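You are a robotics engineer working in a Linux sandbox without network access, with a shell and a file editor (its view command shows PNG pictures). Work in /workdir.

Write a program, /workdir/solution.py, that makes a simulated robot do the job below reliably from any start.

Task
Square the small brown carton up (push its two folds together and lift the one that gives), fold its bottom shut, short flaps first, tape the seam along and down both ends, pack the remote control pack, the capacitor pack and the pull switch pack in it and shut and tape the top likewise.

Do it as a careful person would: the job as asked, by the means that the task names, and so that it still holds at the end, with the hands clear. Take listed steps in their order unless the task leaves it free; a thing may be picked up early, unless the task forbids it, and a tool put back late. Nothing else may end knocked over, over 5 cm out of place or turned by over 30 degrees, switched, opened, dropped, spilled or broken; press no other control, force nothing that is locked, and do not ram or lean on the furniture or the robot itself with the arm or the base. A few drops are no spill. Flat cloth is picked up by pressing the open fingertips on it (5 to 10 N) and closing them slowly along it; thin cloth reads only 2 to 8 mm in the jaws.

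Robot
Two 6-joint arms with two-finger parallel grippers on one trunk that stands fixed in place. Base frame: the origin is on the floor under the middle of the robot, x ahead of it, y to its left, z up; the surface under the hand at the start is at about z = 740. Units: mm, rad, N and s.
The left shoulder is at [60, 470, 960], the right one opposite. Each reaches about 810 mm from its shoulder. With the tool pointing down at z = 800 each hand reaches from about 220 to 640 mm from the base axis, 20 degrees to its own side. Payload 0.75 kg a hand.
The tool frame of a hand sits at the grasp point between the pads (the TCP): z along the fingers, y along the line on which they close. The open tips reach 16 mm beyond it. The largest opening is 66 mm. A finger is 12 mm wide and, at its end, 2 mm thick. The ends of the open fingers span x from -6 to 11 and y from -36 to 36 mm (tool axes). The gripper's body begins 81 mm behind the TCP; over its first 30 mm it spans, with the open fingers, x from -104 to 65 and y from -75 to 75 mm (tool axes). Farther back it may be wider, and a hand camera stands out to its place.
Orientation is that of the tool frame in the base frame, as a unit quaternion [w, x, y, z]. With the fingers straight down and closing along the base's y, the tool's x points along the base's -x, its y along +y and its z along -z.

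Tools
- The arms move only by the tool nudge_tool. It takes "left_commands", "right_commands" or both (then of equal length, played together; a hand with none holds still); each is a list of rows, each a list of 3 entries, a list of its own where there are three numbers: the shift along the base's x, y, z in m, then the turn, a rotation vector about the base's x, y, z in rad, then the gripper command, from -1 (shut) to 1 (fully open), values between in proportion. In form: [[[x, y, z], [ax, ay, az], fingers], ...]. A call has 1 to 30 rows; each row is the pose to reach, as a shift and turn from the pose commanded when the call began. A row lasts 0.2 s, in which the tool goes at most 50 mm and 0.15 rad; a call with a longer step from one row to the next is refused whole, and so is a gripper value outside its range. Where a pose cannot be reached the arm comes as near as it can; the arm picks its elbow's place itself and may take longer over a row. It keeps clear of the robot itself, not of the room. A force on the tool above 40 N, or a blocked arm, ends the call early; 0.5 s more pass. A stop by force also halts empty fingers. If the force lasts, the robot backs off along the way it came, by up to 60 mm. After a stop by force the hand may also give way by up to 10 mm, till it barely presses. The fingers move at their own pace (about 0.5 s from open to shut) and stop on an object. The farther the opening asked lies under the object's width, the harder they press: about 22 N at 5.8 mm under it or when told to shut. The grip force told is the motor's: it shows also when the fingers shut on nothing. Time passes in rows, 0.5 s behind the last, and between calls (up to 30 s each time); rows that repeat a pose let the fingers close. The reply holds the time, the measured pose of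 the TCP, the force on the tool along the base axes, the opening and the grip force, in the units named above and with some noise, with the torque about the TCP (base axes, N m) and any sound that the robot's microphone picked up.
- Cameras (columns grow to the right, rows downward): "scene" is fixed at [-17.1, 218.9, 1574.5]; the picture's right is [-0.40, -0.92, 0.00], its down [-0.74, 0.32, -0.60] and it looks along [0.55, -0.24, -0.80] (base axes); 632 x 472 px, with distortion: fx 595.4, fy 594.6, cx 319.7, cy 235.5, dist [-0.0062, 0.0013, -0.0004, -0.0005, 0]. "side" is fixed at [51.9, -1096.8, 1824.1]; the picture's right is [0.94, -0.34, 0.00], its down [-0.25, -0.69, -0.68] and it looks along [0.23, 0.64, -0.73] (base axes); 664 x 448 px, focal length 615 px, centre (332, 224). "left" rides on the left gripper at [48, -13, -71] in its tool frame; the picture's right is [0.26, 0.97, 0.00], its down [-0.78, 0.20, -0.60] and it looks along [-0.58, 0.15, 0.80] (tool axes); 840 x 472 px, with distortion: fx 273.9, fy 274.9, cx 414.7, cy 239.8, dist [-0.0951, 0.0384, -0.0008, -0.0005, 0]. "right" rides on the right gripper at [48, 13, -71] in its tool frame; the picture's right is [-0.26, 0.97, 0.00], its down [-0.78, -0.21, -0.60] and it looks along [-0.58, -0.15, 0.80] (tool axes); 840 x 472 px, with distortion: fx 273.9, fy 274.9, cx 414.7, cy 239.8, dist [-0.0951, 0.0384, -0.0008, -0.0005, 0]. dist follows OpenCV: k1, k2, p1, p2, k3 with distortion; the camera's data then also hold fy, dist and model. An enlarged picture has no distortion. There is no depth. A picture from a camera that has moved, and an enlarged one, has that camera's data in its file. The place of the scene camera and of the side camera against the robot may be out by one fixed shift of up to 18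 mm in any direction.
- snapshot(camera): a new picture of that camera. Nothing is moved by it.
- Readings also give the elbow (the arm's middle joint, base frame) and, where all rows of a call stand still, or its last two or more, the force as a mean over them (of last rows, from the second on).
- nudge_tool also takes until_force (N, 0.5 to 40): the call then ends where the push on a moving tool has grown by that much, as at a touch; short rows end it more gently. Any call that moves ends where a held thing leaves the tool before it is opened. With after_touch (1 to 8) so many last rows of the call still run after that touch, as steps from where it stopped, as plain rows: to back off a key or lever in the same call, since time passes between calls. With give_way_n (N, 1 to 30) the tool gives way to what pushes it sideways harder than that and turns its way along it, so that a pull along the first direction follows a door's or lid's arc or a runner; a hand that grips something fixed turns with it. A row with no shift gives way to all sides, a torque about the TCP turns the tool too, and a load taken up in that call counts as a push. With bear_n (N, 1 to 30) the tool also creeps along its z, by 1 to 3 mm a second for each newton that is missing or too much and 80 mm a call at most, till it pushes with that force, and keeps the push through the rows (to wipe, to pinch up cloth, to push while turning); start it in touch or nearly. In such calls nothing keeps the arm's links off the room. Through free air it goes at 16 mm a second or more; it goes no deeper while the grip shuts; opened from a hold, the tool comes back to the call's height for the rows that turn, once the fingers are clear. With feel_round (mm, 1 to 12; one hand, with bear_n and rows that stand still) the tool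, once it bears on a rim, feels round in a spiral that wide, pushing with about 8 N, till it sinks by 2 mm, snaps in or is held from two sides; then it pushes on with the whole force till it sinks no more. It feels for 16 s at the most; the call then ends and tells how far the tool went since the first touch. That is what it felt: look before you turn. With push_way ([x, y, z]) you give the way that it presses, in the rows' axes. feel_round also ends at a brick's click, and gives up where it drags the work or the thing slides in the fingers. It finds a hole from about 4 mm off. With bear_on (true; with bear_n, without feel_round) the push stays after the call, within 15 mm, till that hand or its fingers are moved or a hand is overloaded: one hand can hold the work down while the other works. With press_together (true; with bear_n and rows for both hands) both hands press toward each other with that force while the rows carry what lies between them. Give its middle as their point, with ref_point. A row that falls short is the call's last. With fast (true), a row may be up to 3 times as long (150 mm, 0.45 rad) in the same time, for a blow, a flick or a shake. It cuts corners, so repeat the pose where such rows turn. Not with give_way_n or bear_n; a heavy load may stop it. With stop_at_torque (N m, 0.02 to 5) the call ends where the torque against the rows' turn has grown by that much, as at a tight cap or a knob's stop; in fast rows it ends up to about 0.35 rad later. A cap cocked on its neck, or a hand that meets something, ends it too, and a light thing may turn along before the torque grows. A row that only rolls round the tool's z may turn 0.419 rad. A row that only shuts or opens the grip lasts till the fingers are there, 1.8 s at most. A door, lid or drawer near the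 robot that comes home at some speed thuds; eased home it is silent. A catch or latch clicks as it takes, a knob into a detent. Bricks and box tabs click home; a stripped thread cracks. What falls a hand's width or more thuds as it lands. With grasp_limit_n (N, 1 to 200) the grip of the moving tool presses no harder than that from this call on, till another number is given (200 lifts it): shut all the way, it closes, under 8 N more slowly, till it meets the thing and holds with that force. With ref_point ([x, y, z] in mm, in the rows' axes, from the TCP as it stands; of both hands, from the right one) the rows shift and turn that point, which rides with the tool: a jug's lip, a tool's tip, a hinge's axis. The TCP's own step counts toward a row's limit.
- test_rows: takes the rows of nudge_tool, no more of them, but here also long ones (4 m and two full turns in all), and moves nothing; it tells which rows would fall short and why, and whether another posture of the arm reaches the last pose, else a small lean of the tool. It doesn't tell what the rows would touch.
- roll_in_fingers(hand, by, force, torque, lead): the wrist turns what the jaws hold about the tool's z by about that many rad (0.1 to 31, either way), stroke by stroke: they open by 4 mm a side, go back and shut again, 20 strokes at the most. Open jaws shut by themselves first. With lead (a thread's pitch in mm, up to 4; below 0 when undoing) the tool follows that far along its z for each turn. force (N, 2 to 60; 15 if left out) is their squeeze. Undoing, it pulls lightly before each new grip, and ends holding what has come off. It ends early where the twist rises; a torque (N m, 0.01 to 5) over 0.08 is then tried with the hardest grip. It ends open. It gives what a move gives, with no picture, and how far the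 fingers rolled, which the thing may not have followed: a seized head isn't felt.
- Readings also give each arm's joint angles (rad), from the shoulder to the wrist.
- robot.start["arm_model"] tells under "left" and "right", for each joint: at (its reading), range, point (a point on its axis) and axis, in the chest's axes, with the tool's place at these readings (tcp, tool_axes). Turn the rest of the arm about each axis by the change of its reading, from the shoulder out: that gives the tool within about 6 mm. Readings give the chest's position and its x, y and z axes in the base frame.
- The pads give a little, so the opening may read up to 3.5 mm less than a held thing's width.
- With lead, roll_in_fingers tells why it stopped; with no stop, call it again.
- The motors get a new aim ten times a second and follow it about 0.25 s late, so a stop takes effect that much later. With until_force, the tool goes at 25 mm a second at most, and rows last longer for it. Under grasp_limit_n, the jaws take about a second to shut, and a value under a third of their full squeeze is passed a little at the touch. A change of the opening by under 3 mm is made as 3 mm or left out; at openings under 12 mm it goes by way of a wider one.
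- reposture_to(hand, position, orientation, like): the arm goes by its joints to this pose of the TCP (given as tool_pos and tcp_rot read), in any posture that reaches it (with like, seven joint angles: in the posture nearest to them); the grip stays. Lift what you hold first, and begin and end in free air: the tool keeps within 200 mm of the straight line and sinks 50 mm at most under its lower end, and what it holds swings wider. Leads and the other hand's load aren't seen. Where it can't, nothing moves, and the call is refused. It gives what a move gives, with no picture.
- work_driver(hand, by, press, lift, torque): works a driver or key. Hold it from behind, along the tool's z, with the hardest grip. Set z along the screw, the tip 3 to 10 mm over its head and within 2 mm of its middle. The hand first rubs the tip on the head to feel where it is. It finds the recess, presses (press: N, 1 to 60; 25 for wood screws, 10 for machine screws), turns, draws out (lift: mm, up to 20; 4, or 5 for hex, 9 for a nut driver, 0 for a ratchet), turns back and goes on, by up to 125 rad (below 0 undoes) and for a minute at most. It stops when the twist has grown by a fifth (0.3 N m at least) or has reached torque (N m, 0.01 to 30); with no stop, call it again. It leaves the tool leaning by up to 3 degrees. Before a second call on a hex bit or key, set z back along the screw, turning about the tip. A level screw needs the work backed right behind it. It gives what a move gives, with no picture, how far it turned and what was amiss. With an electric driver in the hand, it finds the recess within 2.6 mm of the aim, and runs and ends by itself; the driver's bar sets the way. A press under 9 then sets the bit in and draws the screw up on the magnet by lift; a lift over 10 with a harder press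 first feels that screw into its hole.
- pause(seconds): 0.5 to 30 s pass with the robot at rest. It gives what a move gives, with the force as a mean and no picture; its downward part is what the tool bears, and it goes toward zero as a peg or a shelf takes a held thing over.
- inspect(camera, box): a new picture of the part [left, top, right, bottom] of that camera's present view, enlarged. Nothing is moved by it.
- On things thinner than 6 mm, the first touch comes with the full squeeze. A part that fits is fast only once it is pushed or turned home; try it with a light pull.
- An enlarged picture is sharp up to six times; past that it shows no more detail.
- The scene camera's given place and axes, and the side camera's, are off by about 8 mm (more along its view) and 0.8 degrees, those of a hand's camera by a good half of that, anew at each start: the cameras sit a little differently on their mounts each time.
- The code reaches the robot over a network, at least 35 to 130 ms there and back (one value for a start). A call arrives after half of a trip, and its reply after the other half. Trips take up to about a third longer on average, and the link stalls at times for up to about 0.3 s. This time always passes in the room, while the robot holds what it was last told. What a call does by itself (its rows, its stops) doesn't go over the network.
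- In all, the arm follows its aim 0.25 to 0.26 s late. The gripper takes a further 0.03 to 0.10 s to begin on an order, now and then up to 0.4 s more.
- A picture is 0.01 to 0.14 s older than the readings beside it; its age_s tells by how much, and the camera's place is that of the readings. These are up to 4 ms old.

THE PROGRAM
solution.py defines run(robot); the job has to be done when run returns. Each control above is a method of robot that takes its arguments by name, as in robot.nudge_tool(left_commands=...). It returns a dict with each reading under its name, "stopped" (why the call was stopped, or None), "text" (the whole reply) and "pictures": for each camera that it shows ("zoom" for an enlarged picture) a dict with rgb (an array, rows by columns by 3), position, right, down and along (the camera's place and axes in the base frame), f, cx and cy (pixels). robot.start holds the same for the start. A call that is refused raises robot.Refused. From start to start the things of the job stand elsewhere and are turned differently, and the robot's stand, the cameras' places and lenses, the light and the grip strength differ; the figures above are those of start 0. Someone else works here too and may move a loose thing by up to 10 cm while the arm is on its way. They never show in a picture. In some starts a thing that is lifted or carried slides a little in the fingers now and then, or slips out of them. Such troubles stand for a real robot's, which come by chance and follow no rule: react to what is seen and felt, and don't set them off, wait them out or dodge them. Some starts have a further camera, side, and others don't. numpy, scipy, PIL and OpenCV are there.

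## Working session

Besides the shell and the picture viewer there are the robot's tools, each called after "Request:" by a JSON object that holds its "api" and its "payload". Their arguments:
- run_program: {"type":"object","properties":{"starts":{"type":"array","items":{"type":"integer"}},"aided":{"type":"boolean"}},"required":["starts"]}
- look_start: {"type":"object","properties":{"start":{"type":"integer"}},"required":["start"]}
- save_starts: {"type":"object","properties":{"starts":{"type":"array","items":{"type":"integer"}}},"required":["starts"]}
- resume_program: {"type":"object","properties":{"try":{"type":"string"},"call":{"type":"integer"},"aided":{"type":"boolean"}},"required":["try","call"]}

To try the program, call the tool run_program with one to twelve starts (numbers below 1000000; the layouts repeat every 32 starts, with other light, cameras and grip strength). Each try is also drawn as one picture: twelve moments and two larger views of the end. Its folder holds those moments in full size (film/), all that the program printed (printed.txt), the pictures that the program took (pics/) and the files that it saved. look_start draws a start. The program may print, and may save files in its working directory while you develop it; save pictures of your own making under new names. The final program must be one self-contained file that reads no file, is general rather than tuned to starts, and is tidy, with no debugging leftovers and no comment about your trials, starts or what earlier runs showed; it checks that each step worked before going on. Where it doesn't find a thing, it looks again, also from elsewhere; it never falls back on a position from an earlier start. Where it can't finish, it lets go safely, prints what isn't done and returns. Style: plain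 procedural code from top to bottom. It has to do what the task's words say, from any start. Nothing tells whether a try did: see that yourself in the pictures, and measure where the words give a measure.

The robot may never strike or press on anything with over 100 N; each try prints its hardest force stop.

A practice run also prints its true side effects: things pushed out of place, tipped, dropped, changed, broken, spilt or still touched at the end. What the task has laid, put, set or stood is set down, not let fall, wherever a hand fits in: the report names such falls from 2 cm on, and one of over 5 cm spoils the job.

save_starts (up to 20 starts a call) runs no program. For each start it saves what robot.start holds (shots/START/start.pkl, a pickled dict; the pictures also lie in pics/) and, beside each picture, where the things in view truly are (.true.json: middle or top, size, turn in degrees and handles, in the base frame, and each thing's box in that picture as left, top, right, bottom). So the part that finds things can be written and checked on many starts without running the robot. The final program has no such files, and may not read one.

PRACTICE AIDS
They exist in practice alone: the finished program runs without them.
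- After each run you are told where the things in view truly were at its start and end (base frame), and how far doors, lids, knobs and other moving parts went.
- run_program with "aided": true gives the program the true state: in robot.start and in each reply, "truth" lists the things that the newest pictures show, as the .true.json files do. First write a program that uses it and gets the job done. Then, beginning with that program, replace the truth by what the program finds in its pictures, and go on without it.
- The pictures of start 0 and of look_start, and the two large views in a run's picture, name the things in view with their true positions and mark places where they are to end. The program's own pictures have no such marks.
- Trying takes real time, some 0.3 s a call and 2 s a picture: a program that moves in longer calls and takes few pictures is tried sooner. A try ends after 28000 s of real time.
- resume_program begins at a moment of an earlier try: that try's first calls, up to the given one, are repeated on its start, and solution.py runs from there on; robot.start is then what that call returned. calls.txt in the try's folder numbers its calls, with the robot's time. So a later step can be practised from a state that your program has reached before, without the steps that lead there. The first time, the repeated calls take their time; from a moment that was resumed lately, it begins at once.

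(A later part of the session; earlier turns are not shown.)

```bash
cd /workdir; cat src/p2_vision.py
```

```text
# ---------------------------------------------------------------- pictures
# A colour is a weighting of log R, G and B that is greater on a thing than round it.

LIGHT, BROWN = V(1, 1, 1) / 3, V(2, -1, -1)
CORNERS = grid((-1, 1), (-1, 1), (-1, 1))
HAND_PARTS = [(V(-12, 0, -90), V(32, 80, 18)), (V(-8, 0, -150), V(36, 38, 50)), (V(-80, 0, -120), V(40, 26, 32)),
              (V(38, 0, -78), V(24, 24, 14))]


def project(view, points):
    fx, fy, cx, cy, k1, k2, p1, p2 = view['lens']
    x, y, z = np.moveaxis((points - view['position']) @ view['axes'], -1, 0)
    x, y = x / np.maximum(z, 1), y / np.maximum(z, 1)
    r2 = np.minimum(x * x + y * y, 4.5)
    bend = 1 + k1 * r2 + k2 * r2 * r2
    return np.stack([cx + fx * (x * bend + 2 * p1 * x * y + p2 * (r2 + 2 * x * x)),
                     cy + fy * (y * bend + p1 * (r2 + 2 * y * y) + 2 * p2 * x * y)], -1)


def sample(image, pixels):
    """The image's values at these pixels; nan outside it."""
    flat = pixels.reshape(-1, 2).astype(np.float32)
    rows = np.vstack([flat, np.zeros((512 - len(flat) % 512, 2), np.float32)]).reshape(-1, 512, 2)
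    values = cv2.remap(image, rows, None, cv2.INTER_LINEAR, borderValue=np.nan)
    return values.ravel()[:len(flat)].reshape(pixels.shape[:-1])


def camera_pose(h, read, offset, mount):
    p, R = tool(h, read + offset)
    return p + R @ mount[0], R @ mount[1]


def finger_points(sign, opening):
    """Points, in tool axes, that span the blade and the root of a finger."""
    blade = [(x, sign * (opening / 2 + y), 17 - d) for d in np.linspace(0, 70, 8)
             for x in (-2 - .36 * d, 8.5 + .2 * d) for y in (.1 * d - 1, 3.5 + .42 * d)]
    root = grid(np.linspace(-30, 22, 5), sign * (opening / 2 + np.linspace(7, 36, 4)), np.linspace(-75, -36, 5))
    return [np.array(blade), root]


def robot_mask(view):
    """Where the arms hide the room in a picture."""
    mask = np.zeros(view['rgb'].shape[:2], np.uint8)
    for h, arm in ARM.items():
        parts = finger_points(1, arm['opening']) + finger_points(-1, arm['opening'])
        links = []
        if h != view['name']:
            parts = parts + [middle + CORNERS * half for middle, half in HAND_PARTS]
            shoulder, _, elbow, wrist = forward(h, arm['read'] + arm['offset'])[3][:4]
            links = [np.vstack([a + (b - a) * u + CORNERS * 42 for u in np.linspace(0, 1, 6)])
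                     for a, b in ((shoulder, elbow), (elbow, wrist))]
        for points in [arm['p'] + part @ arm['R'].T for part in parts] + links:
            points = points[(points - view['position']) @ view['axes'][:, 2] > 8]
            if len(points) > 2:
                cv2.fillConvexPoly(mask, cv2.convexHull(project(view, points).clip(-4000, 4000).astype(np.int32)), 1)
    return cv2.dilate(mask, np.ones((7, 7), np.uint8)) > 0


def view_of(name, picture):
    """A picture with its camera where, as far as is known, it truly is."""
    axes = np.column_stack([picture[k] for k in ('right', 'down', 'along')])
    view = dict(name=name, rgb=picture['rgb'], position=V(*picture['position']), axes=axes, features={},
                lens=(picture['f'], picture.get('fy', picture['f']), picture['cx'], picture['cy'],
                      *picture.get('dist', (0, 0, 0, 0))[:4]))
    if name in HANDS:
        arm = ARM[name]
        if 'told_mount' not in arm:
            arm['mount'] = arm['told_mount'] = (view['position'] - arm['p']) @ arm['R'], arm['R'].T @ axes
        R = axes @ arm['told_mount'][1].T
        view['read'] = inverse_near(name, view['position'] - R @ arm['told_mount'][0], R, arm['read'])
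        view['position'], view['axes'] = camera_pose(name, view['read'], arm['offset'], arm['mount'])
    view['hidden'] = robot_mask(view)
    return view


def snapshot(name):
    return view_of(name, call('snapshot', camera=name)['pictures'][name])


def feature(view, colour, blur=1.0):
    """How much of a colour each pixel has; nan where the robot hides it."""
    key = (*colour, blur)
    if key not in view['features']:
        image = np.log(view['rgb'] + np.float32(12)) @ np.float32(colour)
        view['features'][key] = np.where(view['hidden'], np.float32('nan'), cv2.GaussianBlur(image, (0, 0), blur))
    return view['features'][key]


# ---------------------------------------------------------------- fitting shapes to edges
# A shape is a set of blocks: (middles, axes, half sizes). Its outline in a view is a set of short
# pieces: (block, [start, end, a point toward the inside] in its axes, whether the room lies behind).

EDGE_SIDES = np.array([np.insert(side, k, 0) for k in range(3) for side in grid((-1, 1), (-1, 1))])
EDGE_WAYS = 1 - np.abs(EDGE_SIDES)


def moved(shape, R, about, to):
    middles, axes, halves = shape
    return to + (middles - about) @ R.T, R @ axes, halves


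def piece_points(shape, pieces):
    block, local = pieces[:2]
    return shape[0][block, None] + local @ shape[1][block].transpose(0, 2, 1)


def outline(view, shape, length=22):
    middles, axes, halves = shape
    eyes = np.einsum('nij,ni->nj', axes, view['position'] - middles)
    on_rim = np.sum(EDGE_SIDES * eyes[:, None] > halves[:, None], 2) == 1
    block, edge = np.nonzero(on_rim & (halves @ EDGE_WAYS.T > 4))
    way, middle = EDGE_WAYS[edge], EDGE_SIDES[edge] * halves[block]
    inward = np.cross(way, eyes[block] - middle)
    inward *= (-np.sign(np.sum(inward * middle, 1)) / norm(inward, axis=1))[:, None]
    half = np.sum(way * halves[block], 1) - 2
    count = np.maximum(1, np.round(2 * half / length)).astype(int)
    k = np.repeat(np.arange(len(count)), count)
    cuts = (np.arange(len(k)) - (np.cumsum(count) - count)[k])[:, None] + (0, 1, .5)
    local = middle[k, None] + ((2 * cuts / count[k, None] - 1) * half[k, None])[..., None] * way[k, None]
    local[:, 2] += inward[k]
    block = block[k]
    start, end, inside = piece_points(shape, (block, local)).transpose(1, 0, 2)
    rays = start + end - inside - view['position']
    distance = norm(rays, axis=1)
    steps = np.einsum('nij,mi->mnj', axes, rays / distance[:, None]) + 1e-9
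    t0, t1 = (-halves - eyes) / steps, (halves - eyes) / steps
    enter, leave = np.minimum(t0, t1).max(2), np.maximum(t0, t1).min(2)
    behind = np.where((enter < leave) & (leave > 0), enter, np.inf).min(1) - distance
    seen = behind > 4.5
    return block[seen], local[seen], np.isinf(behind[seen])


def piece_pixels(view, shape, pieces):
    """Both ends of each piece in the picture, and its normal toward the inside."""
    start, end, inside = project(view, piece_points(shape, pieces)).transpose(1, 0, 2)
    normal = (end - start)[:, ::-1] * (1, -1)
    normal *= np.sign(np.sum(normal * (inside - (start + end) / 2), 1))[:, None]
    return start, end, normal / (norm(normal, axis=1)[:, None] + 1e-9)


def edge_profiles(view, shape, pieces, colour, reach, loose):
    """How strong a step lies at each half pixel across each piece.

    Against the room that is a step into the colour; one in brightness alone counts by the share `loose`.
    """
    start, end, normal = piece_pixels(view, shape, pieces)
    across = np.arange(-reach - 1.5, reach + 1.6, .5)
    along = start[:, None] + (end - start)[:, None] * np.linspace(0, 1, 8)[:, None]
    pixels = along[:, None] + (across[:, None] * normal[:, None])[:, :, None]
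    tone, light = (sample(feature(view, c), pixels).mean(2) for c in (colour, LIGHT))
    tone, light = tone[:, 6:] - tone[:, :-6], light[:, 6:] - light[:, :-6]
    tone = np.maximum(tone + np.minimum(tone, loose * np.abs(light)).clip(0), loose * np.abs(light) - .03)
    strength = np.where(pieces[2][:, None], tone, np.maximum(light, -.6 * light))
    strength[norm(end - start, axis=1) < 4] = np.nan
    return across[3:-3], strength, (start + end) / 2, normal


def find_edges(view, shape, pieces, colour, reach, loose):
    """The picture's edges within `reach` pixels of the pieces, and how many pieces were in sight."""
    across, strength, middle, normal = edge_profiles(view, shape, pieces, colour, reach + 1, loose)
    in_sight = np.isfinite(strength[:, len(across) // 2])
    before, here, after = strength[:, :-2], strength[:, 1:-1], strength[:, 2:]
    peaks = np.where((here >= before) & (here > after) & (here > .08), here, 0)
    rank = np.tanh(peaks / .3) * np.exp(-.5 * (across[1:-1] / reach) ** 2)
    found = np.flatnonzero(in_sight & (rank.max(1) > 0))
    at = found, rank[found].argmax(1)
    offset = across[1:-1][at[1]] + .25 * (after[at] - before[at]) / (2 * here[at] - before[at] - after[at])
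    return dict(view=view, pieces=tuple(part[found] for part in pieces), normal=normal[found], in_sight=in_sight.sum(),
                pixel=middle[found] + offset[:, None] * normal[found], weight=np.tanh(here[at] / .25))


def misses(edges, shape):
    middles = piece_points(shape, edges['pieces'])[:, :2].mean(1)
    return np.sum((project(edges['view'], middles) - edges['pixel']) * edges['normal'], 1)


def solve(all_edges, model, start, prior, spread, tolerance):
    """The parameters for which model(parameters, view) lies on the edges found; stray ones count little."""
    def residuals(x):
        parts = [(x - prior) / spread]
        for edges in all_edges:
            miss = misses(edges, model(x, edges['view'])) / tolerance
            parts.append(edges['weight'] * miss / (1 + miss * miss) ** .4)
        return np.concatenate(parts)
    return least_squares(residuals, start, x_scale=spread, ftol=1e-3, max_nfev=15).x


def refine(views, model, prior, spread, colour, reaches, pieces=outline, loose=0):
    """Fits a model to ever nearer edges. Gives its parameters and the share of its outline that is met."""
    x = prior
    for reach in reaches:
        shapes = [(view, model(x, view)) for view in views]
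        all_edges = [find_edges(view, shape, pieces(view, shape), colour, reach, loose) for view, shape in shapes]
        x = solve(all_edges, model, x, prior, spread, reach / 2.5)
    met = sum(np.sum(np.abs(misses(edges, model(x, edges['view']))) < 2.5) for edges in all_edges)
    return x, met / (sum(edges['in_sight'] for edges in all_edges) + 4), all_edges


def search(views, shape, about, colour, span, swing_by, step=8):
    """The shift (x, y) and turn on the table that lay a shape's outline best on its colour's borders."""
    shifts = grid(*[np.arange(-(span // step), span // step + 1) * step] * 2, [0])
    size = norm((shape[0] - about)[:, :2], axis=1).max() + shape[2].max()
    turns = np.linspace(-swing_by, swing_by, 1 + 2 * int(np.ceil(np.radians(swing_by) * size / step / 1.5)))
    scores = np.zeros((len(turns), len(shifts)))
    for view in views:
        blur = step * view['lens'][0] / norm(about - view['position']) / 2.5
        image = feature(view, colour, round(max(1, blur)))
        for row, by in zip(scores, turns):
            turned = moved(shape, rz(by), about, about)
            pieces = outline(view, turned, 30)
            start, end, inside = piece_points(turned, pieces)[pieces[2]].transpose(1, 0, 2)
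            middle = (start + end) / 2
            inner, outer = (sample(image, project(view, middle + (inside - middle) * d + shifts[:, None]))
                            for d in (.8 * step, -.8 * step))
            row += np.nansum(np.tanh((inner - outer) / .12), 1)
    best = np.unravel_index(scores.argmax(), scores.shape)
    return V(*shifts[best[1]][:2], turns[best[0]])


# ---------------------------------------------------------------- the carton
# Its axes: u along the long walls, v across, w along the tube. `square` is the angle at its folds.
# Flaps go round from a long one, at the +w end first; 0 is in line with the wall, 90 is shut.

LONG, WIDE, BOARD = 220.0, 150.0, 3.5
LONG_FLAPS, SHORT_FLAPS = [4, 6], [5, 7]    # in a state's `fit`: x, y, yaw, square and the four flaps


def carton_blocks(square, flaps):
    u, v = X, heading(square)
    middles, axes, halves = [], [], []
    for i, (along, across) in enumerate(((u, v), (-v, u), (-u, -v), (v, -u))):
        length, apart, hinge, flap = (LONG, WIDE, 50.5, 76.8) if i % 2 == 0 else (WIDE, LONG, 47.5, 75)
        out = V(-along[1], along[0], 0)
        wall = across * apart / 2 + out * BOARD / 2
        middles.append(wall)
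        axes.append([along, out, Z])
        halves.append((length / 2, BOARD / 2, hinge))
        for end, angle in ((1, flaps[i]), (-1, flaps[i + 4])):
            way = Z * end * cosd(angle) - out * sind(angle)
            middles.append(wall + Z * end * hinge + way * flap / 2)
            axes.append([along, Z * end * sind(angle) + out * cosd(angle), way])
            halves.append((length / 2 - 2, BOARD / 2, flap / 2))
    return np.array(middles), np.array(axes).transpose(0, 2, 1), np.array(halves)


def carton_at(x, y, yaw, square=90, flaps=(0, 0, 0, 0), standing=False, other_end=0):
    """A state of the carton. yaw is that of its long walls, counted toward the left.

    It lies on a long wall with `flaps` toward the robot, or stands with them on top.
    """
    height = (52.3 if other_end else 126) if standing else BOARD + WIDE / 2 * sind(square)
    middle, along = V(x, y, TABLE + height), heading(yaw)
    axes = rz(yaw + 180) @ turn(X, 0 if standing else 90)
    return dict(fit=V(x, y, yaw, square, *flaps), kind=(standing, other_end), middle=middle, yaw=yaw, along=along,
                across=np.cross(Z, along), square=square, flaps=V(*flaps),
                shape=moved(carton_blocks(square, [*flaps] + [other_end] * 4), axes, O, middle))


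def carton_like(carton, fit):
    return carton_at(*fit[:4], fit[4:], *carton['kind'])


def support(views, carton, reach, hinge=None):
    """By how many pieces the carton's outline is more met than missed; those that show on a hinge are left out."""
    total = 0
    for view in views:
        pieces = outline(view, carton['shape'])
        _, strength, pixels, _ = edge_profiles(view, carton['shape'], pieces, BROWN, reach, .5)
        if hinge is not None:
            strength = strength[norm(pixels[:, None] - project(view, hinge), axis=2).min(1) > 7]
        total += np.nansum(np.tanh(strength.max(1).clip(0) / .2) - .55)
    return total


def best_flap(views, carton, flap, angles, likely):
    """The carton with one flap at the angle that the views bear out best; in doubt, the likely one."""
    middle, axes, half = (part[3 * flap - 11] for part in carton['shape'])
    hinge = middle + grid(np.linspace(-half[0], half[0], 60), [0], [-half[2]]) @ axes.T
    return max((altered(carton, flap, angle) for angle in angles),
               key=lambda other: support(views, other, 2.5, hinge) - min(abs(other['fit'][flap] - likely) / 10, 3))


def altered(carton, where, value):
    fit = carton['fit'].copy()
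    fit[where] = value
    return carton_like(carton, fit)


def fit_carton(views, guesses):
    """The state of the carton, sought round guesses at it, and the share of its outline that the views bear out."""
    def refined(carton, reaches):
        fit, met, _ = refine(views, lambda x, view: carton_like(carton, x)['shape'], carton['fit'],
                             V(8, 8, 4, 4, 5, 5, 5, 5), BROWN, reaches, loose=.4)
        return carton_like(carton, fit), met
    options = []
    for guess in guesses:
        may_shear = guess['square'] > 10 and guess['kind'][1] == 0 and guess['flaps'][0] < 70
        for shear, span in ((0, 16), (0, 120), (-12, 120), (12, 120))[:4 if may_shear else 2]:
            carton = altered(guess, 3, guess['square'] + shear)
            place = carton['fit'][:3] + search(views, carton['shape'], carton['middle'], BROWN, span, 8 + span / 8)
            options.append(altered(carton, slice(3), place))
    options = sorted(options, key=lambda carton: -support(views, carton, 5))[:3]
    carton = max((refined(carton, (8, 4))[0] for carton in options), key=lambda carton: support(views, carton, 2))
    guessed = np.array([guess['fit'] for guess in guesses if guess['kind'] == carton['kind']])
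    for flap in LONG_FLAPS + SHORT_FLAPS:
        if np.ptp(guessed[:, flap]) > 0 and (flap in LONG_FLAPS or carton['fit'][LONG_FLAPS].min() < 30):
            angles = np.arange(guessed[:, flap].min() - 10, min(guessed[:, flap].max() + 11, 91), 5)
            carton = best_flap(views, carton, flap, angles, guessed[0, flap])
    return refined(carton, (4, 3))


# ---------------------------------------------------------------- the packs, the tape gun and the table
# The gun's axes: along its handle to the nose, to the side that the roll is on, along the roll's axle.

GUN = 'tape gun'
PACKS = {'remote control pack': V(125, 50, 30), 'capacitor pack': V(75, 52, 38), 'pull switch pack': V(85, 46, 34)}
COLOURS = {'remote control pack': V(-.6, .5, .1), 'capacitor pack': V(.1, .4, -.5),
           'pull switch pack': V(.6, -.75, .15), GUN: V(.6, -.35, -.25)}
PACK_TONE = .1       # by which a pack's colour stands out at the least
FARTHEST = 740       # the x beyond which no hand gets to a pack
# How the gun can rest, as its axes and its middle's height: on its side plate, as it should, with that
# plate on top, and on edge, on its roll and roller.
GUN_RESTS = (np.eye(3), 29), (turn(X, 180), 29), (ry(49) @ turn(X, -90), 86.4)
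ROLLED_OVER, ON_EDGE = 1, 2


def blocks(*parts):
    """A shape from (middle, turn about z, half sizes) of each block."""
    middles, turns, halves = zip(*parts)
    return np.array(middles, float), np.array([rz(by) for by in turns]), np.array(halves, float)


GUN_HANDLE = ((-88, -16.5, 0), 0, (65, 10, 15))
GUN_BULK = blocks(GUN_HANDLE, ((112, -34, 0), 0, (42, 29, 29)),
                  *[((35, 9, 0), by, (54, 23, 29)) for by in range(0, 180, 45)])
# What shows red of it, and what does when the plate is on top.
GUN_REDS = (blocks(GUN_HANDLE, *[((35, 9, 0), by, (53.3, 14.3, 24)) for by in range(0, 180, 30)]),
            blocks(((-99, -16.5, 8), 0, (54, 10, 15)), ((35, 34, 0), 0, (36, 12, 24)),
                   *[(V(35, 9, 0) + heading(by) * 42, by, (11.3, 14.3, 24)) for by in range(30, 151, 30)]))


def size_of(name, place):
    return PACKS[name][[0, 2, 1]] if place[3] else PACKS[name]


def gun_frame(place):
    axes, height = GUN_RESTS[int(place[3])]
    return V(*place[:2], TABLE + height), rz(place[2]) @ axes


def thing_at(name, place, whole=False):
    """The shape of a pack or of the gun that is on the table at (x, y, yaw, how it rests)."""
    if name == GUN:
        middle, axes = gun_frame(place)
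        return moved(GUN_BULK if whole else GUN_REDS[int(place[3] == ROLLED_OVER)], axes, O, middle)
    half = size_of(name, place) / 2
    return blocks((V(*place[:2], TABLE + half[2]), place[2], half))


def coloured_spots(views, name, middle, span):
    """The spots within `span` (x, y) of a point at which most views show a pack's colour, the strongest first."""
    axes = [np.arange(-half, half + 1, 4) for half in span]
    points = middle + grid(*axes, [0])
    tones = np.array([sample(feature(view, COLOURS[name]), project(view, points)) for view in views])
    count = np.isfinite(tones).sum(0)
    tones = np.sort(tones - np.median(np.r_[0, tones[np.isfinite(tones)]]), 0)[(count - 1) // 2, range(len(points))]
    tones = np.where(count >= min(2, len(views)), tones, 0).reshape(len(axes[0]), -1)
    tones = cv2.GaussianBlur(tones, (0, 0), 3.5, borderType=cv2.BORDER_CONSTANT)
    peaks = np.flatnonzero((tones > PACK_TONE) & (tones == cv2.dilate(tones, np.ones((15, 15), np.uint8))))
    return points[peaks[np.argsort(-tones.ravel()[peaks])]]


def standing_out(views, name, place):
    """By how much more of its colour most views show on a pack at that place than round it."""
    middle, axes, half = (part[0] for part in thing_at(name, place))
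    inside = grid(*[(-.8, -.3, .3, .8)] * 3) * half
    around = np.array([heading(by) * (half + 25) - Z * half for by in range(0, 360, 10)])
    steps = []
    for view in views:
        on, off = (sample(feature(view, COLOURS[name]), project(view, middle + at @ axes.T)) for at in (inside, around))
        if np.isfinite(on).mean() > .6 and np.isfinite(off).any():
            steps.append(np.nanpercentile(on, 85) - np.nanmedian(off))
    return sorted(steps)[(len(steps) - 1) // 2] if steps else 0


def fit_outline(name, views, place, searches, reaches, length, loose=0):
    """The place of a thing after searches (span, swing, step) round it, and the share of its outline that is met."""
    def rim(view, shape):
        pieces = outline(view, shape, length)
        return tuple(part[pieces[2]] for part in pieces)
    x, side, colour = V(*place[:3]), place[3], COLOURS[name]
    for span, swing_by, step in searches:
        x += search(views, thing_at(name, (*x, side)), V(*x[:2], TABLE), colour, span, swing_by, step)
    x, met, _ = refine(views, lambda x, view: thing_at(name, (*x, side)), x, V(5, 5, 5), colour, reaches, rim, loose)
    return V(*x, side), met


def fit_gun(views, guess, span, swing_by, sides):
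    """Where the gun lies, sought that far round a guess; None if the views do not show it."""
    searches = (span, swing_by, 10), (min(span, 42), 14, 7), (12, 8, 4)
    fits = [fit_outline(GUN, views, (*guess[:3], side), searches, (5, 3), 22) for side in sides]
    place, met = max(fits, key=lambda fit: fit[1])
    return place if met > .42 else None


def fit_pack(name, views, guess, span, sides):
    """Where a pack lies, sought at a guess and at the spots of its colour that far round it; None if not shown."""
    def merit(fit):
        place, met = fit
        doubt = .15 * (place[3] != guess[3]) + norm(place[:2] - guess[:2]) / (span + 70) / 10 + (place[0] > FARTHEST)
        return met * min(standing_out(views, name, place) / .15, 1) - doubt
    spots = coloured_spots(views, name, V(*guess[:2], TABLE + PACKS[name][2] - 8), (span + 70, span + 70))
    searches = (PACKS[name][0] / 2, 90, 6), (14, 14, 4), (4, 6, 2)
    starts = [((*spot[:2], guess[2], side), searches) for spot in spots[spots[:, 0] < FARTHEST][:3] for side in sides]
    starts += [(guess, searches[1:]), (guess, ())]
    reaches = (9, 5, 3) if len(views) == 1 else (5, 3)
    best = max((fit_outline(name, views, *start, reaches, 14, .4) for start in starts), key=merit)
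    return best[0] if merit(best) > .3 else None


def shows_pack(view, carton, name):
    """Whether the pack's colour shows inside the open carton, which stands across before the robot."""
    return len(coloured_spots([view], name, carton['middle'] - Z * 12, (64, 100))) > 0


def taped_points(views, carton, points):
    """At which of these points of the shut carton's middle line a view shows the tape."""
    across = points[:, None] + V(-6, 6, -54, 54)[:, None] * carton['across']
    tones = np.array([sample(feature(view, BROWN), project(view, across)) for view in views])
    return np.any(tones[..., :2].min(2) - np.fmin(tones[..., 2], tones[..., 3]) > .25, 0)


def table_edge(views):
    """The x at which the table begins, before the robot; its edge may run a little aslant."""
    lines, ys = grid(np.arange(120, 330, 3), np.linspace(-.12, .12, 13)), np.linspace(-300, 300, 13)
    points = (lines[:, :1] + lines[:, 1:] * ys)[..., None] * X + ys[:, None] * Y + TABLE * Z
    light = np.array([[sample(feature(view, LIGHT), project(view, points + X * d)) for view in views] for d in (-3, 3)])
    x, slant = lines[np.nansum(np.tanh(light[1] - light[0]), (0, 2)).argmax()]
    return x + 150 * abs(slant)


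# ---------------------------------------------------------------- calibration
# The cameras sit loosely and the joints read falsely by some degrees. The open fingers show where a
# hand camera sits; the flat carton, seen from several sides, shows the joints' offsets.

OFFSET_SPREAD = np.radians([.8, .4, .5, 2, 1, 2])


def finger_outline(view, shape):
    """The straight outer, inner and end edges of the open fingers, as pieces in tool axes."""
    outer, inner = np.linspace(3, 35, 6)[:, None], np.linspace(4, 50, 7)[:, None]
    edges = ((V(8, 36.2, 16) + outer * V(.204, .42, -1), -X), (V(-1.6, 33, 16) + inner * V(-.36, .098, -1), Y),
             (np.array([(6.5, 33, 16.2), (0, 33, 16.2)]), Y - Z))
    local = np.array([np.array([a, b, (a + b) / 2 + inward]) * (1, sign, 1)
                      for sign in (-1, 1) for points, inward in edges for a, b in zip(points, points[1:])])
    return np.zeros(len(local), int), local, np.ones(len(local), bool)


def shaken(shape, x, view):
    """A shape as it shows when the camera is off by a shift x[:3] and a turn x[3:6]."""
    return moved(shape, rotvec(np.radians(x[3:6])), view['position'], view['position'] + x[:3])


def fit_mount(h, views):
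    """Finds where a hand's camera sits, from the dark fingers before the brightest of its pictures."""
    position, axes = ARM[h]['told_mount']
    rgb = np.max([view['rgb'] for view in views], 0).clip(70)
    view = dict(views[0], rgb=rgb, position=position, axes=axes, hidden=False, features={})
    hand = O[None], np.eye(3)[None], None
    start, end, inside = finger_outline(view, hand)[1].transpose(1, 0, 2)
    shifts, middle = grid(*[np.arange(-15, 15.1, 1.5)] * 3), (start + end) / 2
    inner, outer = (sample(feature(view, LIGHT, 2), project(view, middle + (inside - middle) * d + shifts[:, None]))
                    for d in (1.5, -1.5))
    prior = np.r_[shifts[np.nansum(np.tanh((outer - inner) / .5), 1).argmax()], O]
    x, met, _ = refine([view], lambda x, view: shaken(hand, x, view), prior, V(5, 5, 5, .2, .2, .2), -LIGHT,
                       (6, 3, 1.5), finger_outline)
    if met < .6:
        raise RuntimeError('the %s camera does not show its fingers' % h)
    middles, turned, _ = shaken(hand, x, view)
    ARM[h]['mount'] = (position - middles[0]) @ turned[0], turned[0].T @ axes


def flat_carton(x):
    return carton_at(*x[:3], 2)['shape']


def sight_flat_carton(view, guess, rough):
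    """The flat carton's edges in a view whose camera may be well off (rough) or a little; None if unclear."""
    if rough:
        guess = guess + search([view], flat_carton(guess), V(*guess[:2], TABLE), BROWN, 64, 12)
    shape = flat_carton(guess)
    spread, reaches = (V(15, 15, 10, 2.5, 2.5, 2.5), (12, 8, 4, 2)) if rough else (V(2, 2, 2, .3, .3, .3), (3, 2))
    _, met, edges = refine([view], lambda x, view: shaken(shape, x, view), np.zeros(6), spread, BROWN, reaches)
    view['features'].clear()
    return edges[0] if met > .5 and len(edges[0]['pixel']) > 18 else None


def fit_offsets(sightings, guess):
    """Sets both arms' joint offsets so that all sightings agree; gives the carton's place."""
    def model(x, view):
        h = view['name']
        position, axes = camera_pose(h, view['read'], x[3:].reshape(2, 6)[HANDS.index(h)], ARM[h]['mount'])
        return moved(flat, view['axes'] @ axes.T @ rz(x[2]), (position - V(*x[:2], 0)) @ rz(x[2]), view['position'])
    flat = flat_carton(O)
    x = prior = np.r_[guess, np.zeros(12)]
    for tolerance in (30, 3):
        x = solve(sightings, model, x, prior, np.r_[50, 50, 10, OFFSET_SPREAD, OFFSET_SPREAD], tolerance)
    for h, offset in zip(HANDS, x[3:].reshape(2, 6)):
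        set_aim(h, ARM[h]['aim'] + offset - ARM[h]['offset'], offset=offset)
        ARM[h]['p'], ARM[h]['R'] = tool(h, ARM[h]['read'] + offset)
    return x[:3]


def place_views(views):
    for view in views:
        h = view['name']
        view['position'], view['axes'] = camera_pose(h, view['read'], ARM[h]['offset'], ARM[h]['mount'])


def calibrate_from(views, guess):
    """Calibrates on these views of the flat carton; gives its place, or None if they do not agree."""
    for h in HANDS:
        fit_mount(h, [view for view in views if view['name'] == h])
    for rough in (True, True, False, False):
        place_views(views)
        sightings = [edges for view in views if (edges := sight_flat_carton(view, guess, rough))]
        if min(sum(edges['view']['name'] == h for edges in sightings) for h in HANDS) < (3 if rough else 5):
            return None
        guess = fit_offsets(sightings, guess)
    place_views(views)
    return guess
```

```bash
cd /workdir; cat src/p3_steps.py
```

```text
# ---------------------------------------------------------------- looking

# Where a camera goes to see the flat carton: x, y toward its own side, z, its picture's up, wrist flipped.
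CALIBRATION_POSES = [(362, 227, 1062, 158, False), (238, 22, 1117, 177, False), (279, -38, 1111, 12, False),
                     (490, 187, 1107, -39, False), (350, 210, 960, 100, False), (426, 190, 1023, 71, True),
                     (297, 50, 1057, 8, True), (330, 300, 1110, 90, False)]
BENCH = V(380, 20, TABLE)


def aim_camera(h, eye, target, up, above=18):
    """The tool pose that puts the hand's camera at `eye` with the target above its axis, clear of the fingers."""
    position, axes = ARM[h]['mount']
    R = frame(target - eye, -up) @ turn(X, -above) @ axes.T
    return eye - R @ position, R


def look_from(h, eye, target, up, flipped=False):
    """A list of the view from there; it is empty if the arm does not get there."""
    try:
        swing(h, *drawn_in(h, *aim_camera(h, eye, target, up)), grip=1, flipped=flipped)
    except STATE['troubles']:
        return []
    return [snapshot(h)]


def park(h):
    swing(h, *aim_camera(h, V(330, SIDE[h] * 360, 1110), BENCH, Z), grip=1)


def survey():
    """Calibrates on the flat carton and finds it, the gun, the packs and the table's edge; False if it can't."""
    for h in HANDS:
        park(h)
    views = []
    for h in HANDS:
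        for x, y, z, up, flipped in CALIBRATION_POSES:
            views += look_from(h, V(x, SIDE[h] * y, z), BENCH, heading(-SIDE[h] * up), flipped)
        park(h)
    place = V(*BENCH[:2], 90)
    place = calibrate_from(views, place + search(views[:2] + views[-2:], flat_carton(place), BENCH, BROWN, 200, 45, 14))
    if place is None:
        return False
    STATE.update(carton=carton_at(*place, 2), guesses=[], edge=table_edge(views[::3]), things={})
    left, right = ([view for view in views if view['name'] == h] for h in HANDS)
    for x, y in ((470, -130), (440, -300)):
        right += look_from('right', V(x, y, 1105), V(610, y, TABLE), -X)
    park('right')
    for name in (GUN, *PACKS):
        guess, span = (V(400, 350, 0, 0), 200) if name == GUN else (V(550, -150, 90, 0), 280)
        place = fit_gun(left, guess, span, 60, [0]) if name == GUN else fit_pack(name, right, guess, span, [0])
        STATE['things'][name] = find_thing(name, guess, span) if place is None else place
    return True


def find_thing(name, guess, span, hands=HANDS):
    """Looks for a pack or the gun on the table, from one place after another, with the nearer hand first."""
    target, views, place = V(*guess[:2], TABLE + 20), [], None
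    height = 1200 if name == GUN and span > 150 else 1100
    for h in hands if name == GUN else hands[::-1]:
        for back, aside, up in ((110, 40, -X), (60, 120, Z), (170, 100, -X), (-60, 120, Z)):
            eye = V(np.clip(target[0] - back, 290, 520), SIDE[h] * max(SIDE[h] * target[1] + aside, 120), height)
            views = views[-1:] + look_from(h, eye, target, up)
            if len(views) > 1:
                seen = views, V(*guess), span
                place = fit_gun(*seen, 180, (0, 1, 2)) if name == GUN else fit_pack(name, *seen, (0, 1))
            if place is not None:
                break
        if place is None or h == 'right' or name != GUN:
            park(h)
        if place is not None:
            STATE['things'][name] = place
            return place
    raise RuntimeError('the %s is not to be seen' % name)


def expect(*cartons):
    """Notes states that the carton may be in after what is about to be done, the likeliest first."""
    STATE['guesses'] = [*cartons, *STATE['guesses'], STATE['carton']][:4]


def see_carton(hands=HANDS):
    """The carton's state; it is looked at anew if it has been touched since the last look."""
    if not STATE['guesses']:
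        return STATE['carton']
    views, fits, target = [], [], STATE['guesses'][0]['middle']
    for *eye, enough in ((330, 300, 1120, .6), (430, 270, 1130, .6), (290, 380, 1060, .55), (360, 200, 1150, .48)):
        views = views[-2:] + [view for h in hands for view in look_from(h, V(1, SIDE[h], 1) * eye, target, Z)]
        if len(views) > 1:
            fits.append(fit_carton(views, STATE['guesses']))
            carton, met = max(fits, key=lambda fit: fit[1])
            if met > enough:
                STATE.update(carton=carton, guesses=[])
                return carton
    raise RuntimeError('the carton is not to be made out')


# ---------------------------------------------------------------- choosing places

def hand_points(p, R, grip=1, push=None):
    opening = 33 * (grip + 1)
    body = [middle + grid(*[np.linspace(-1, 1, 6)] * 3) * half for middle, half in HAND_PARTS]
    return p + np.vstack(finger_points(1, opening) + finger_points(-1, opening) + body) @ R.T


def clearance(points, shapes):
    middles, axes, halves = (np.concatenate(part) for part in zip(*shapes))
    outside = np.abs(np.einsum('pnj,njk->pnk', points[:, None] - middles, axes)) - halves
    return (norm(outside.clip(0), axis=2) + outside.max(2).clip(None, 0)).min(initial=100)


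def obstacles(but=None):
    return [thing_at(name, place, True) for name, place in STATE['things'].items() if name != but]


def turning_points():
    """Points of the carton and of the hands on it, as it is turned over at the base's origin."""
    holds = (0, 0, 0, 20), (0, 90, 30, 25), (-45, 45, 30, 25), (-90, 0, 30, 25)
    hands = [hand_points(*pose) for hold in holds for pose in clamp(carton_at(0, 0, 90), *hold, gap=20)]
    return np.vstack(hands + [grid(np.linspace(-127, 132, 14), np.linspace(-118, 118, 13), [TABLE + 5])])


def opening_points():
    """Points of the flat carton and of the hands on it, and those of standing it up, which follows."""
    hands = [hand_points(*pose) for pose in fold_tips(carton_at(0, OPENING_SHIFT, 90, 2), 2, 0, 0)]
    flat = grid(np.linspace(-127, 131, 14), np.linspace(-185, 185, 19) + OPENING_SHIFT, [TABLE + 5])
    return np.vstack(hands + [flat, turning_points() + X * OPENING_DRIFT])


def roomiest(points, places=None, liked=V(350, 0, 0)):
    """The place (x, y) from which these points keep clear of all things, and that is near the one liked."""
    def merit(place):
        return -sum(max(0, 16 - clearance(points + place, [other])) ** 2 for other in others) - norm(place - liked)
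    points, others = points[points[:, 2] < TABLE + 80], obstacles()
    if places is None:
        places = grid(np.arange(max(305, STATE['edge'] + 75), 386, 5), np.arange(-130, 41, 5), [0])
    return max(places, key=merit)[:2]


def taping_place(carton):
    """Where the carton, its seam slanting from the left arm to the right, leaves room to take the gun.

    Once it stands on its taped bottom it is so low that the gun's nose must also keep off the robot's stand.
    """
    def merit(place):
        shape = carton_at(*place, 90, (45, 90, 45, 90), *carton['kind'])['shape']
        return min(clearance(hand, [shape]), 18) + place[1] / 4
    hand = np.vstack([hand_points(*gun_grasp(STATE['things'][GUN], up)) for up in (0, 40, 80)])
    x, y, yaw = (354, 0, 42) if carton['kind'][1] else (333, 20, 41)
    return max((V(max(x - d / 3, STATE['edge'] + 95), y - d, yaw - d / 8) for d in range(0, 36, 5)), key=merit)


def is_at(carton, place, within=15, turned=6):
    return norm(carton['fit'][:2] - place[:2]) < within and abs(carton['yaw'] - place[2]) < turned


def approach(poses, flipped=False):
    """Brings both hands, one after the other, to their poses in free air."""
    for h, (p, R, grip, *_) in zip(HANDS, poses):
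        try:
            swing(h, *drawn_in(h, p, R), grip, flipped)
        except STATE['robot'].Refused:
            swing(h, *drawn_in(h, p + V(0, SIDE[h] * 70, 70), R), grip, flipped)
            go(h, drawn_in(h, p, R))


def withdraw(up, outward=0):
    both([(*drawn_in(h, ARM[h]['aim_p'] + V(0, SIDE[h] * outward, up), ARM[h]['aim_R']), None, O) for h in HANDS])


# ---------------------------------------------------------------- squaring up

FRONT_CORNER = V(-1.6, 0, 16.2)    # of the shut fingers' end, when the tool leans
OPENING_SHIFT = 80                 # how far to the right the carton's middle goes as it is opened
OPENING_DRIFT = 16                 # and how far from the robot


def slide_flat(carton, place):
    """Slides the flat carton to (x, y, yaw) under two fingertips."""
    def tips(x, up, push):
        out = [heading(x[2]) * SIDE[h] for h in HANDS]
        return [(V(*x[:2], TABLE + 10 + up) + d * 120 - lean(-d, 10) @ TIP, lean(-d, 10), -1, push) for d in out]
    start = carton['fit'][:3]
    pull = np.r_[place[:2] - start[:2], 0] / max(norm(place[:2] - start[:2]) / 3.5, 5)
    approach(tips(start, 80, O))
    both(tips(start, 12, O), step=20)
    settle(*HANDS)
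    expect(carton_at(*place, 2))
    both(tips(start, 0, O), tips(start, 0, -Z * 9), step=5, dwell=1)
    both(*[tips(start + (place - start) * u, 0, pull - Z * 9) for u in np.linspace(0, 1, 6)], step=10, dwell=1)
    both(tips(place, 0, -Z * 5), tips(place, 5, O), tips(place, 60, O), step=12)


def fold_tips(carton, square, tipped, squeeze, lift=0):
    """Fingertips at the carton's two folds, once it is opened to `square` and tipped up about its right foot."""
    def travel(angle):
        return WIDE * (1 - cosd(angle) - np.interp(angle, (32, 85), (.152, 0))) * (angle > 32)
    u, wall = -carton['along'], square - tipped
    foot = V(*carton['fit'][:2], TABLE) + u * (LONG - WIDE * cosd(carton['square'])) / 2
    foot = foot + u * (travel(wall) - travel(carton['square']))
    low_fold = foot + LONG * (Z * sind(tipped) - u * cosd(tipped))
    high_fold = foot + WIDE * (u * cosd(wall) + Z * sind(wall))
    diagonal, skin = unit(high_fold - low_fold), u * BOARD * sind(wall)
    by = np.interp(square, (48, 85, 135), (21, 51, 56))
    left = low_fold - skin + Z * (lift + 9.6 * sind(by) + np.interp(square, (20, 45), (-1.5, 3)))
    left_push = squeeze * diagonal * (1, 1, tipped > 0) - Z * np.interp(square, (6, 32), (7, 0)) * (lift == 0)
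    right = high_fold + skin + Z * (lift - min(square / 4, 10 + tipped / 5, 14))
    RL, RR = lean(u, by), lean(-u, np.interp(square, (10, 60, 85, 110, 140), (11, 4, 4, 12, 30)))
    return [(left - RL @ FRONT_CORNER, RL, -1, left_push), (right - RR @ FRONT_CORNER, RR, -1, -squeeze * diagonal)]


def open_carton(carton, attempt):
    """Pushes the folds together, lifts the one that gives and bends the walls past square, so that they stay."""
    def apart(poses, left, right):
        return [(p + carton['along'] * by, *rest) for (p, *rest), by in zip(poses, (left, -right))]

    def fold_gap(key):
        return norm(np.subtract(*[ARM[h][key + 'p'] + ARM[h][key + 'R'] @ FRONT_CORNER for h in HANDS]))
    start = carton['square']
    approach(apart(fold_tips(carton, start, 0, 0, 70), 10, 12))
    both(apart(fold_tips(carton, start, 0, 0, 10), 7, 10), step=20)
    settle(*HANDS)
    opened = carton['fit'][:2] - carton['along'][:2] * OPENING_SHIFT
    expect(carton_at(*opened, carton['yaw'], 84), carton_at(*opened, carton['yaw'], 50), altered(carton, 3, 18))
    both(apart(fold_tips(carton, start, 0, 0), 7, 10), step=4, dwell=1)
    carton = carton_at(*(carton['middle'] + carton['along'] * 7)[:2], carton['yaw'], start)
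    squeezes = (2, 6, 12, 20, 32, 45, 58, 72, 85), np.array((22, 22, 21, 17, 14, 11, 9, 8, 7))
    first = np.interp(start, *squeezes) * (1 + .15 * attempt)
    go('right', apart(fold_tips(carton, start, 0, 4), 0, -4)[1], step=5)
    both(*[fold_tips(carton, start, 0, first * share) for share in (.3, .6, .85, 1)], step=4, dwell=1)
    for angles in ((6, 12, 20, 32), (45, 58), (72, 85)):
        way = [fold_tips(carton, a, 0, min(first, np.interp(a, *squeezes) + 3 * attempt * (a < 25)))
               for a in angles if a > start]
        if way:
            both(*way, step=7, dwell=1)
            if start < 30 and angles[0] < 60 and abs(fold_gap('') - fold_gap('aim_')) > 16:
                raise RuntimeError('the fold did not give')
    both(*[fold_tips(carton, 85 + tipped, tipped, 6) for tipped in (0, 10, 20, 30, 40, 51)], step=12)
    wait(10)
    both(*[fold_tips(carton, 95 + .8 * tipped, tipped, tipped / 10) for tipped in (50, 40, 30, 20, 10, 0)], step=12)
    both(apart(fold_tips(carton, 95, 0, 0, 10), 40, 45), apart(fold_tips(carton, 95, 0, 0, 120), 60, 70), step=20)


# ---------------------------------------------------------------- turning and moving the carton

def clamp(carton, tipped, roll, out, up, squeeze=0, gap=0, lift=0):
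    """Both hands on the short walls, with the carton's near end tipped up by that much from lying.

    The fingertips are `out` and `up` from the walls' middles, as the carton lies.
    """
    away, along, upward = (rz(carton['yaw'] - 90) @ ry(tipped)).T
    height = 78 * cosd(tipped) + (127 if tipped > 0 else -54) * sind(tipped) + lift
    back = rz(carton['yaw'] - 90) @ ry(roll) @ Z
    poses = []
    for h in HANDS:
        inward = -SIDE[h] * along
        R = turn(np.cross(Z, inward), 6) @ frame(inward, np.cross(back, inward))
        tip = V(*carton['fit'][:2], TABLE + height) - inward * (113.3 + gap) + away * out + upward * up
        poses.append((tip - R @ TIP, R, .2, inward * squeeze))
    return poses


def quarter_turn(carton, start, end, roll, out, up, result):
    """Rolls the carton, held by its short walls, over one edge; it goes a little aside first if things lie near."""
    def hands(tipped, *more):
        return clamp(carton, tipped, roll + tipped - start, out, up, *more)
    here = V(*carton['fit'][:2], 0)
    place = roomiest(turning_points(), here + grid([0], np.arange(-30, 31, 5), [0]), here)
    approach(hands(start, 0, 30, 120), flipped=True)
    both(hands(start, 0, 20), spin=.14)
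    settle(*HANDS)
    expect(altered(result, slice(2), place))
    both(hands(start), hands(start, 8), step=6, dwell=1)
    carton = altered(carton, slice(2), place)
    both(hands(start, 8, 0, 12), step=6)
    both(*[hands(tipped, 8, 0, 12) for tipped in np.linspace(start, end, 9)], step=15, spin=.1)
    both(hands(end, 8), hands(end), hands(end, 0, 20, 5), step=6)
    both(hands(end, 0, 50, 130))


def shove(carton, place):
    """Moves the standing carton to (x, y, yaw) between the open fingers, at two of its corners."""
    def cage(x, up, gap):
        t, poses = heading(x[2]), []
        for h in HANDS:
            out = SIDE[h] * unit(t + np.cross(Z, t))
            corner = V(*x[:2], carton['middle'][2] + 19 + up) + SIDE[h] * (t * 113.3 + np.cross(Z, t) * 78.3)
            poses.append((corner - out * (27 - gap) - lean(-out, 20) @ TIP, lean(-out, 20), 1, O))
        return poses
    start = carton['fit'][:3]
    end = place + V(0, 0, np.clip(place[2] - start[2], -5, 5))
    approach(cage(start, 85, 15))
    settle(*HANDS)
    expect(altered(carton, slice(3), place))
    both(cage(start, 0, 15), *[cage(start + (end - start) * u, 0, 0) for u in np.linspace(0, 1, 7)], step=12, dwell=1)
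    both(cage(place, 0, 15), cage(place, 85, 15), step=20)


def drag(carton, place):
    """Moves the standing carton to (x, y, yaw) by its two short flaps."""
    def pinch(x, up, grip):
        t, poses = heading(x[2]), []
        for h in HANDS:
            out, angle = SIDE[h] * t, carton['flaps'][2 + SIDE[h]]
            by, aside = (32, 20) if h == 'left' else (10, 0)
            R = turn(t, -by) @ frame(out * sind(angle - 3) - Z * cosd(angle - 3), t)
            hinge = V(*x[:2], carton['middle'][2] + 47.5) + out * 111.7 + np.cross(Z, t) * aside
            poses.append((hinge + 42 * (Z * cosd(angle) - out * sind(angle)) + Z * up, R, grip))
        return poses
    start = carton['fit'][:3]
    approach(pinch(start, 100, .3))
    both(pinch(start, 55, .3))
    settle(*HANDS)
    expect(altered(carton, slice(3), place))
    both(pinch(start, 0, .3), step=15)
    both(pinch(start, 0, -1), dwell=1, grasp_limit_n=200)
    both(*[pinch(start + (place - start) * u, 1, -1) for u in np.linspace(0, 1, 7)], step=10, spin=.06, dwell=1)
    both(pinch(place, 1, .3), dwell=1)
    both(pinch(place, 55, .3))
    withdraw(55)


# ---------------------------------------------------------------- flaps

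def flap_point(carton, h, long, angle, radius, off):
    """A point `off` outside a flap on that hand's side, `radius` from its hinge, and the flap's outward normal."""
    out = SIDE[h] * carton['across' if long else 'along']
    hinge = carton['middle'] + (out * 76.6 + Z * 50.5 if long else out * 110 + Z * 47.5)
    normal = Z * sind(angle) + out * cosd(angle)
    return hinge + radius * (Z * cosd(angle) - out * sind(angle)) + off * normal, normal


def fold_short_flaps(carton, attempt):
    """Folds both short flaps well past shut and holds them, so that they spring back no farther than shut."""
    def tips(angle, radius, off, push):
        poses = []
        for h in HANDS:
            point, normal = flap_point(carton, h, False, max(angle, carton['flaps'][2 + SIDE[h]] - 4), radius, 3 + off)
            R = lean(-SIDE[h] * carton['along'], 15, -90)
            point, R = point - R[:, 0] * 12, turn(np.cross(R[:, 0], Z), -7) @ R
            poses.append((point - R @ TIP, R, -1, -push * normal))
        return poses

    def radius(angle):
        return np.interp(max(angle, carton['fit'][SHORT_FLAPS].max()), (10, 30, 60, 100), (58, 55, 48, 42))
    before = tips(-20, radius(0), 22, 0)
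    approach([(p + Z * 70, *rest) for p, *rest in before])
    both(before)
    settle(*HANDS)
    expect(altered(carton, SHORT_FLAPS, 84))
    both(*[tips(a, radius(a), 0, push) for a, push in ((0, 0), (5, 2), (10, 4), (20, 4), (30, 4), (45, 4))], step=3.5)
    both(*[tips(a, radius(a), 0, 4) for a in (60, 80, 100, 120, 135, 146)], step=7)
    wait(14 + 8 * attempt)
    both(*[tips(a, 42, 0, 0) for a in np.linspace(146, 60, 5)], tips(60, 45, 30, 0), step=15)
    withdraw(85)


def spread_long_flaps(carton):
    """Bends both long flaps out and down, so that a hand gets into the carton."""
    def tips(angle, radius=52, off=0, push=0):
        poses = []
        for h in HANDS:
            point, normal = flap_point(carton, h, True, min(angle, carton['flaps'][1 + SIDE[h]]), radius, -4 - off)
            R = lean(-SIDE[h] * carton['along'], 35)
            poses.append((point - R @ TIP, R, -1, push * normal))
        return poses
    before = tips(20, off=14)
    approach([(p + Z * 75, *rest) for p, *rest in before])
    settle(*HANDS)
    expect(altered(carton, LONG_FLAPS, -77))
    both(before, step=15)
    both(*[tips(-a, push=min(7, a / 8)) for a in range(0, 121, 15)], step=8)
    wait(6)
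    both(*[tips(-a, off=off) for a, off in ((100, 0), (80, 5), (60, 10), (40, 20))], step=15)
    withdraw(70, 40)


def holding_pose(carton, up=0, press=0, back=0, opening=66, roll=0):
    """The right hand with a fingertip on each long flap, near the far end."""
    d = rz(52) @ carton['along']
    R = turn(d, roll) @ lean(d, 40, 180)
    tip = carton['middle'] + carton['along'] * 80 - carton['across'] * 21 + Z * (55.5 + up)
    return tip - R @ V(0, opening / 2, 16), R, opening / 33 - 1, -Z * press - carton['along'] * back


def fold_long_flaps(carton):
    """Folds both long flaps shut; the right hand takes both over and stays, holding them down."""
    def tips(angle, off=0, push=0):
        poses = []
        for h in HANDS:
            now = max(angle, carton['flaps'][1 + SIDE[h]])
            more, face = np.interp(now, (-45, 0), (14, 0)), max(now, -35)
            point, normal = flap_point(carton, h, True, face, 55, off + 4 - SIDE[h])
            point += flap_point(carton, h, True, now, 76, 3)[0] - flap_point(carton, h, True, face, 76, 3)[0]
            R = (lean(rz(-135) @ carton['along'], 42 + more) if h == 'left' else
                 lean(rz(52) @ carton['along'], 40 + more, 180))
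            poses.append((point + carton['along'] * 80 - R @ TIP, R, -1, -push * normal))
        return poses
    start = carton['fit'][LONG_FLAPS].min()
    before = tips(start, 25)
    approach([(p + Z * 70, *rest) for p, *rest in before])
    both(before)
    settle(*HANDS)
    expect(altered(carton, slice(4, 8), 90), altered(carton, LONG_FLAPS, 45))
    schedule = zip((-65, -50, -35, -20, 0, 5, 15, 30, 45, 60, 75, 90), (3, 4, 4, 5, 5, 6, 9, 9, 8, 8, 9, 11))
    both(tips(start), *[tips(a, 0, push) for a, push in schedule if a > start], step=5.5)
    go('right', *[holding_pose(carton, 2, 9, 0, opening, 12) for opening in np.linspace(0, 66, 12)])
    go('right', holding_pose(carton, 0, 20), spin=.05, dwell=1)
    away = ARM['left']['aim_p'] + carton['across'] * 60 + carton['along'] * 30 + Z * 110
    go('left', tips(90, 10)[0], (away,), step=20)
```

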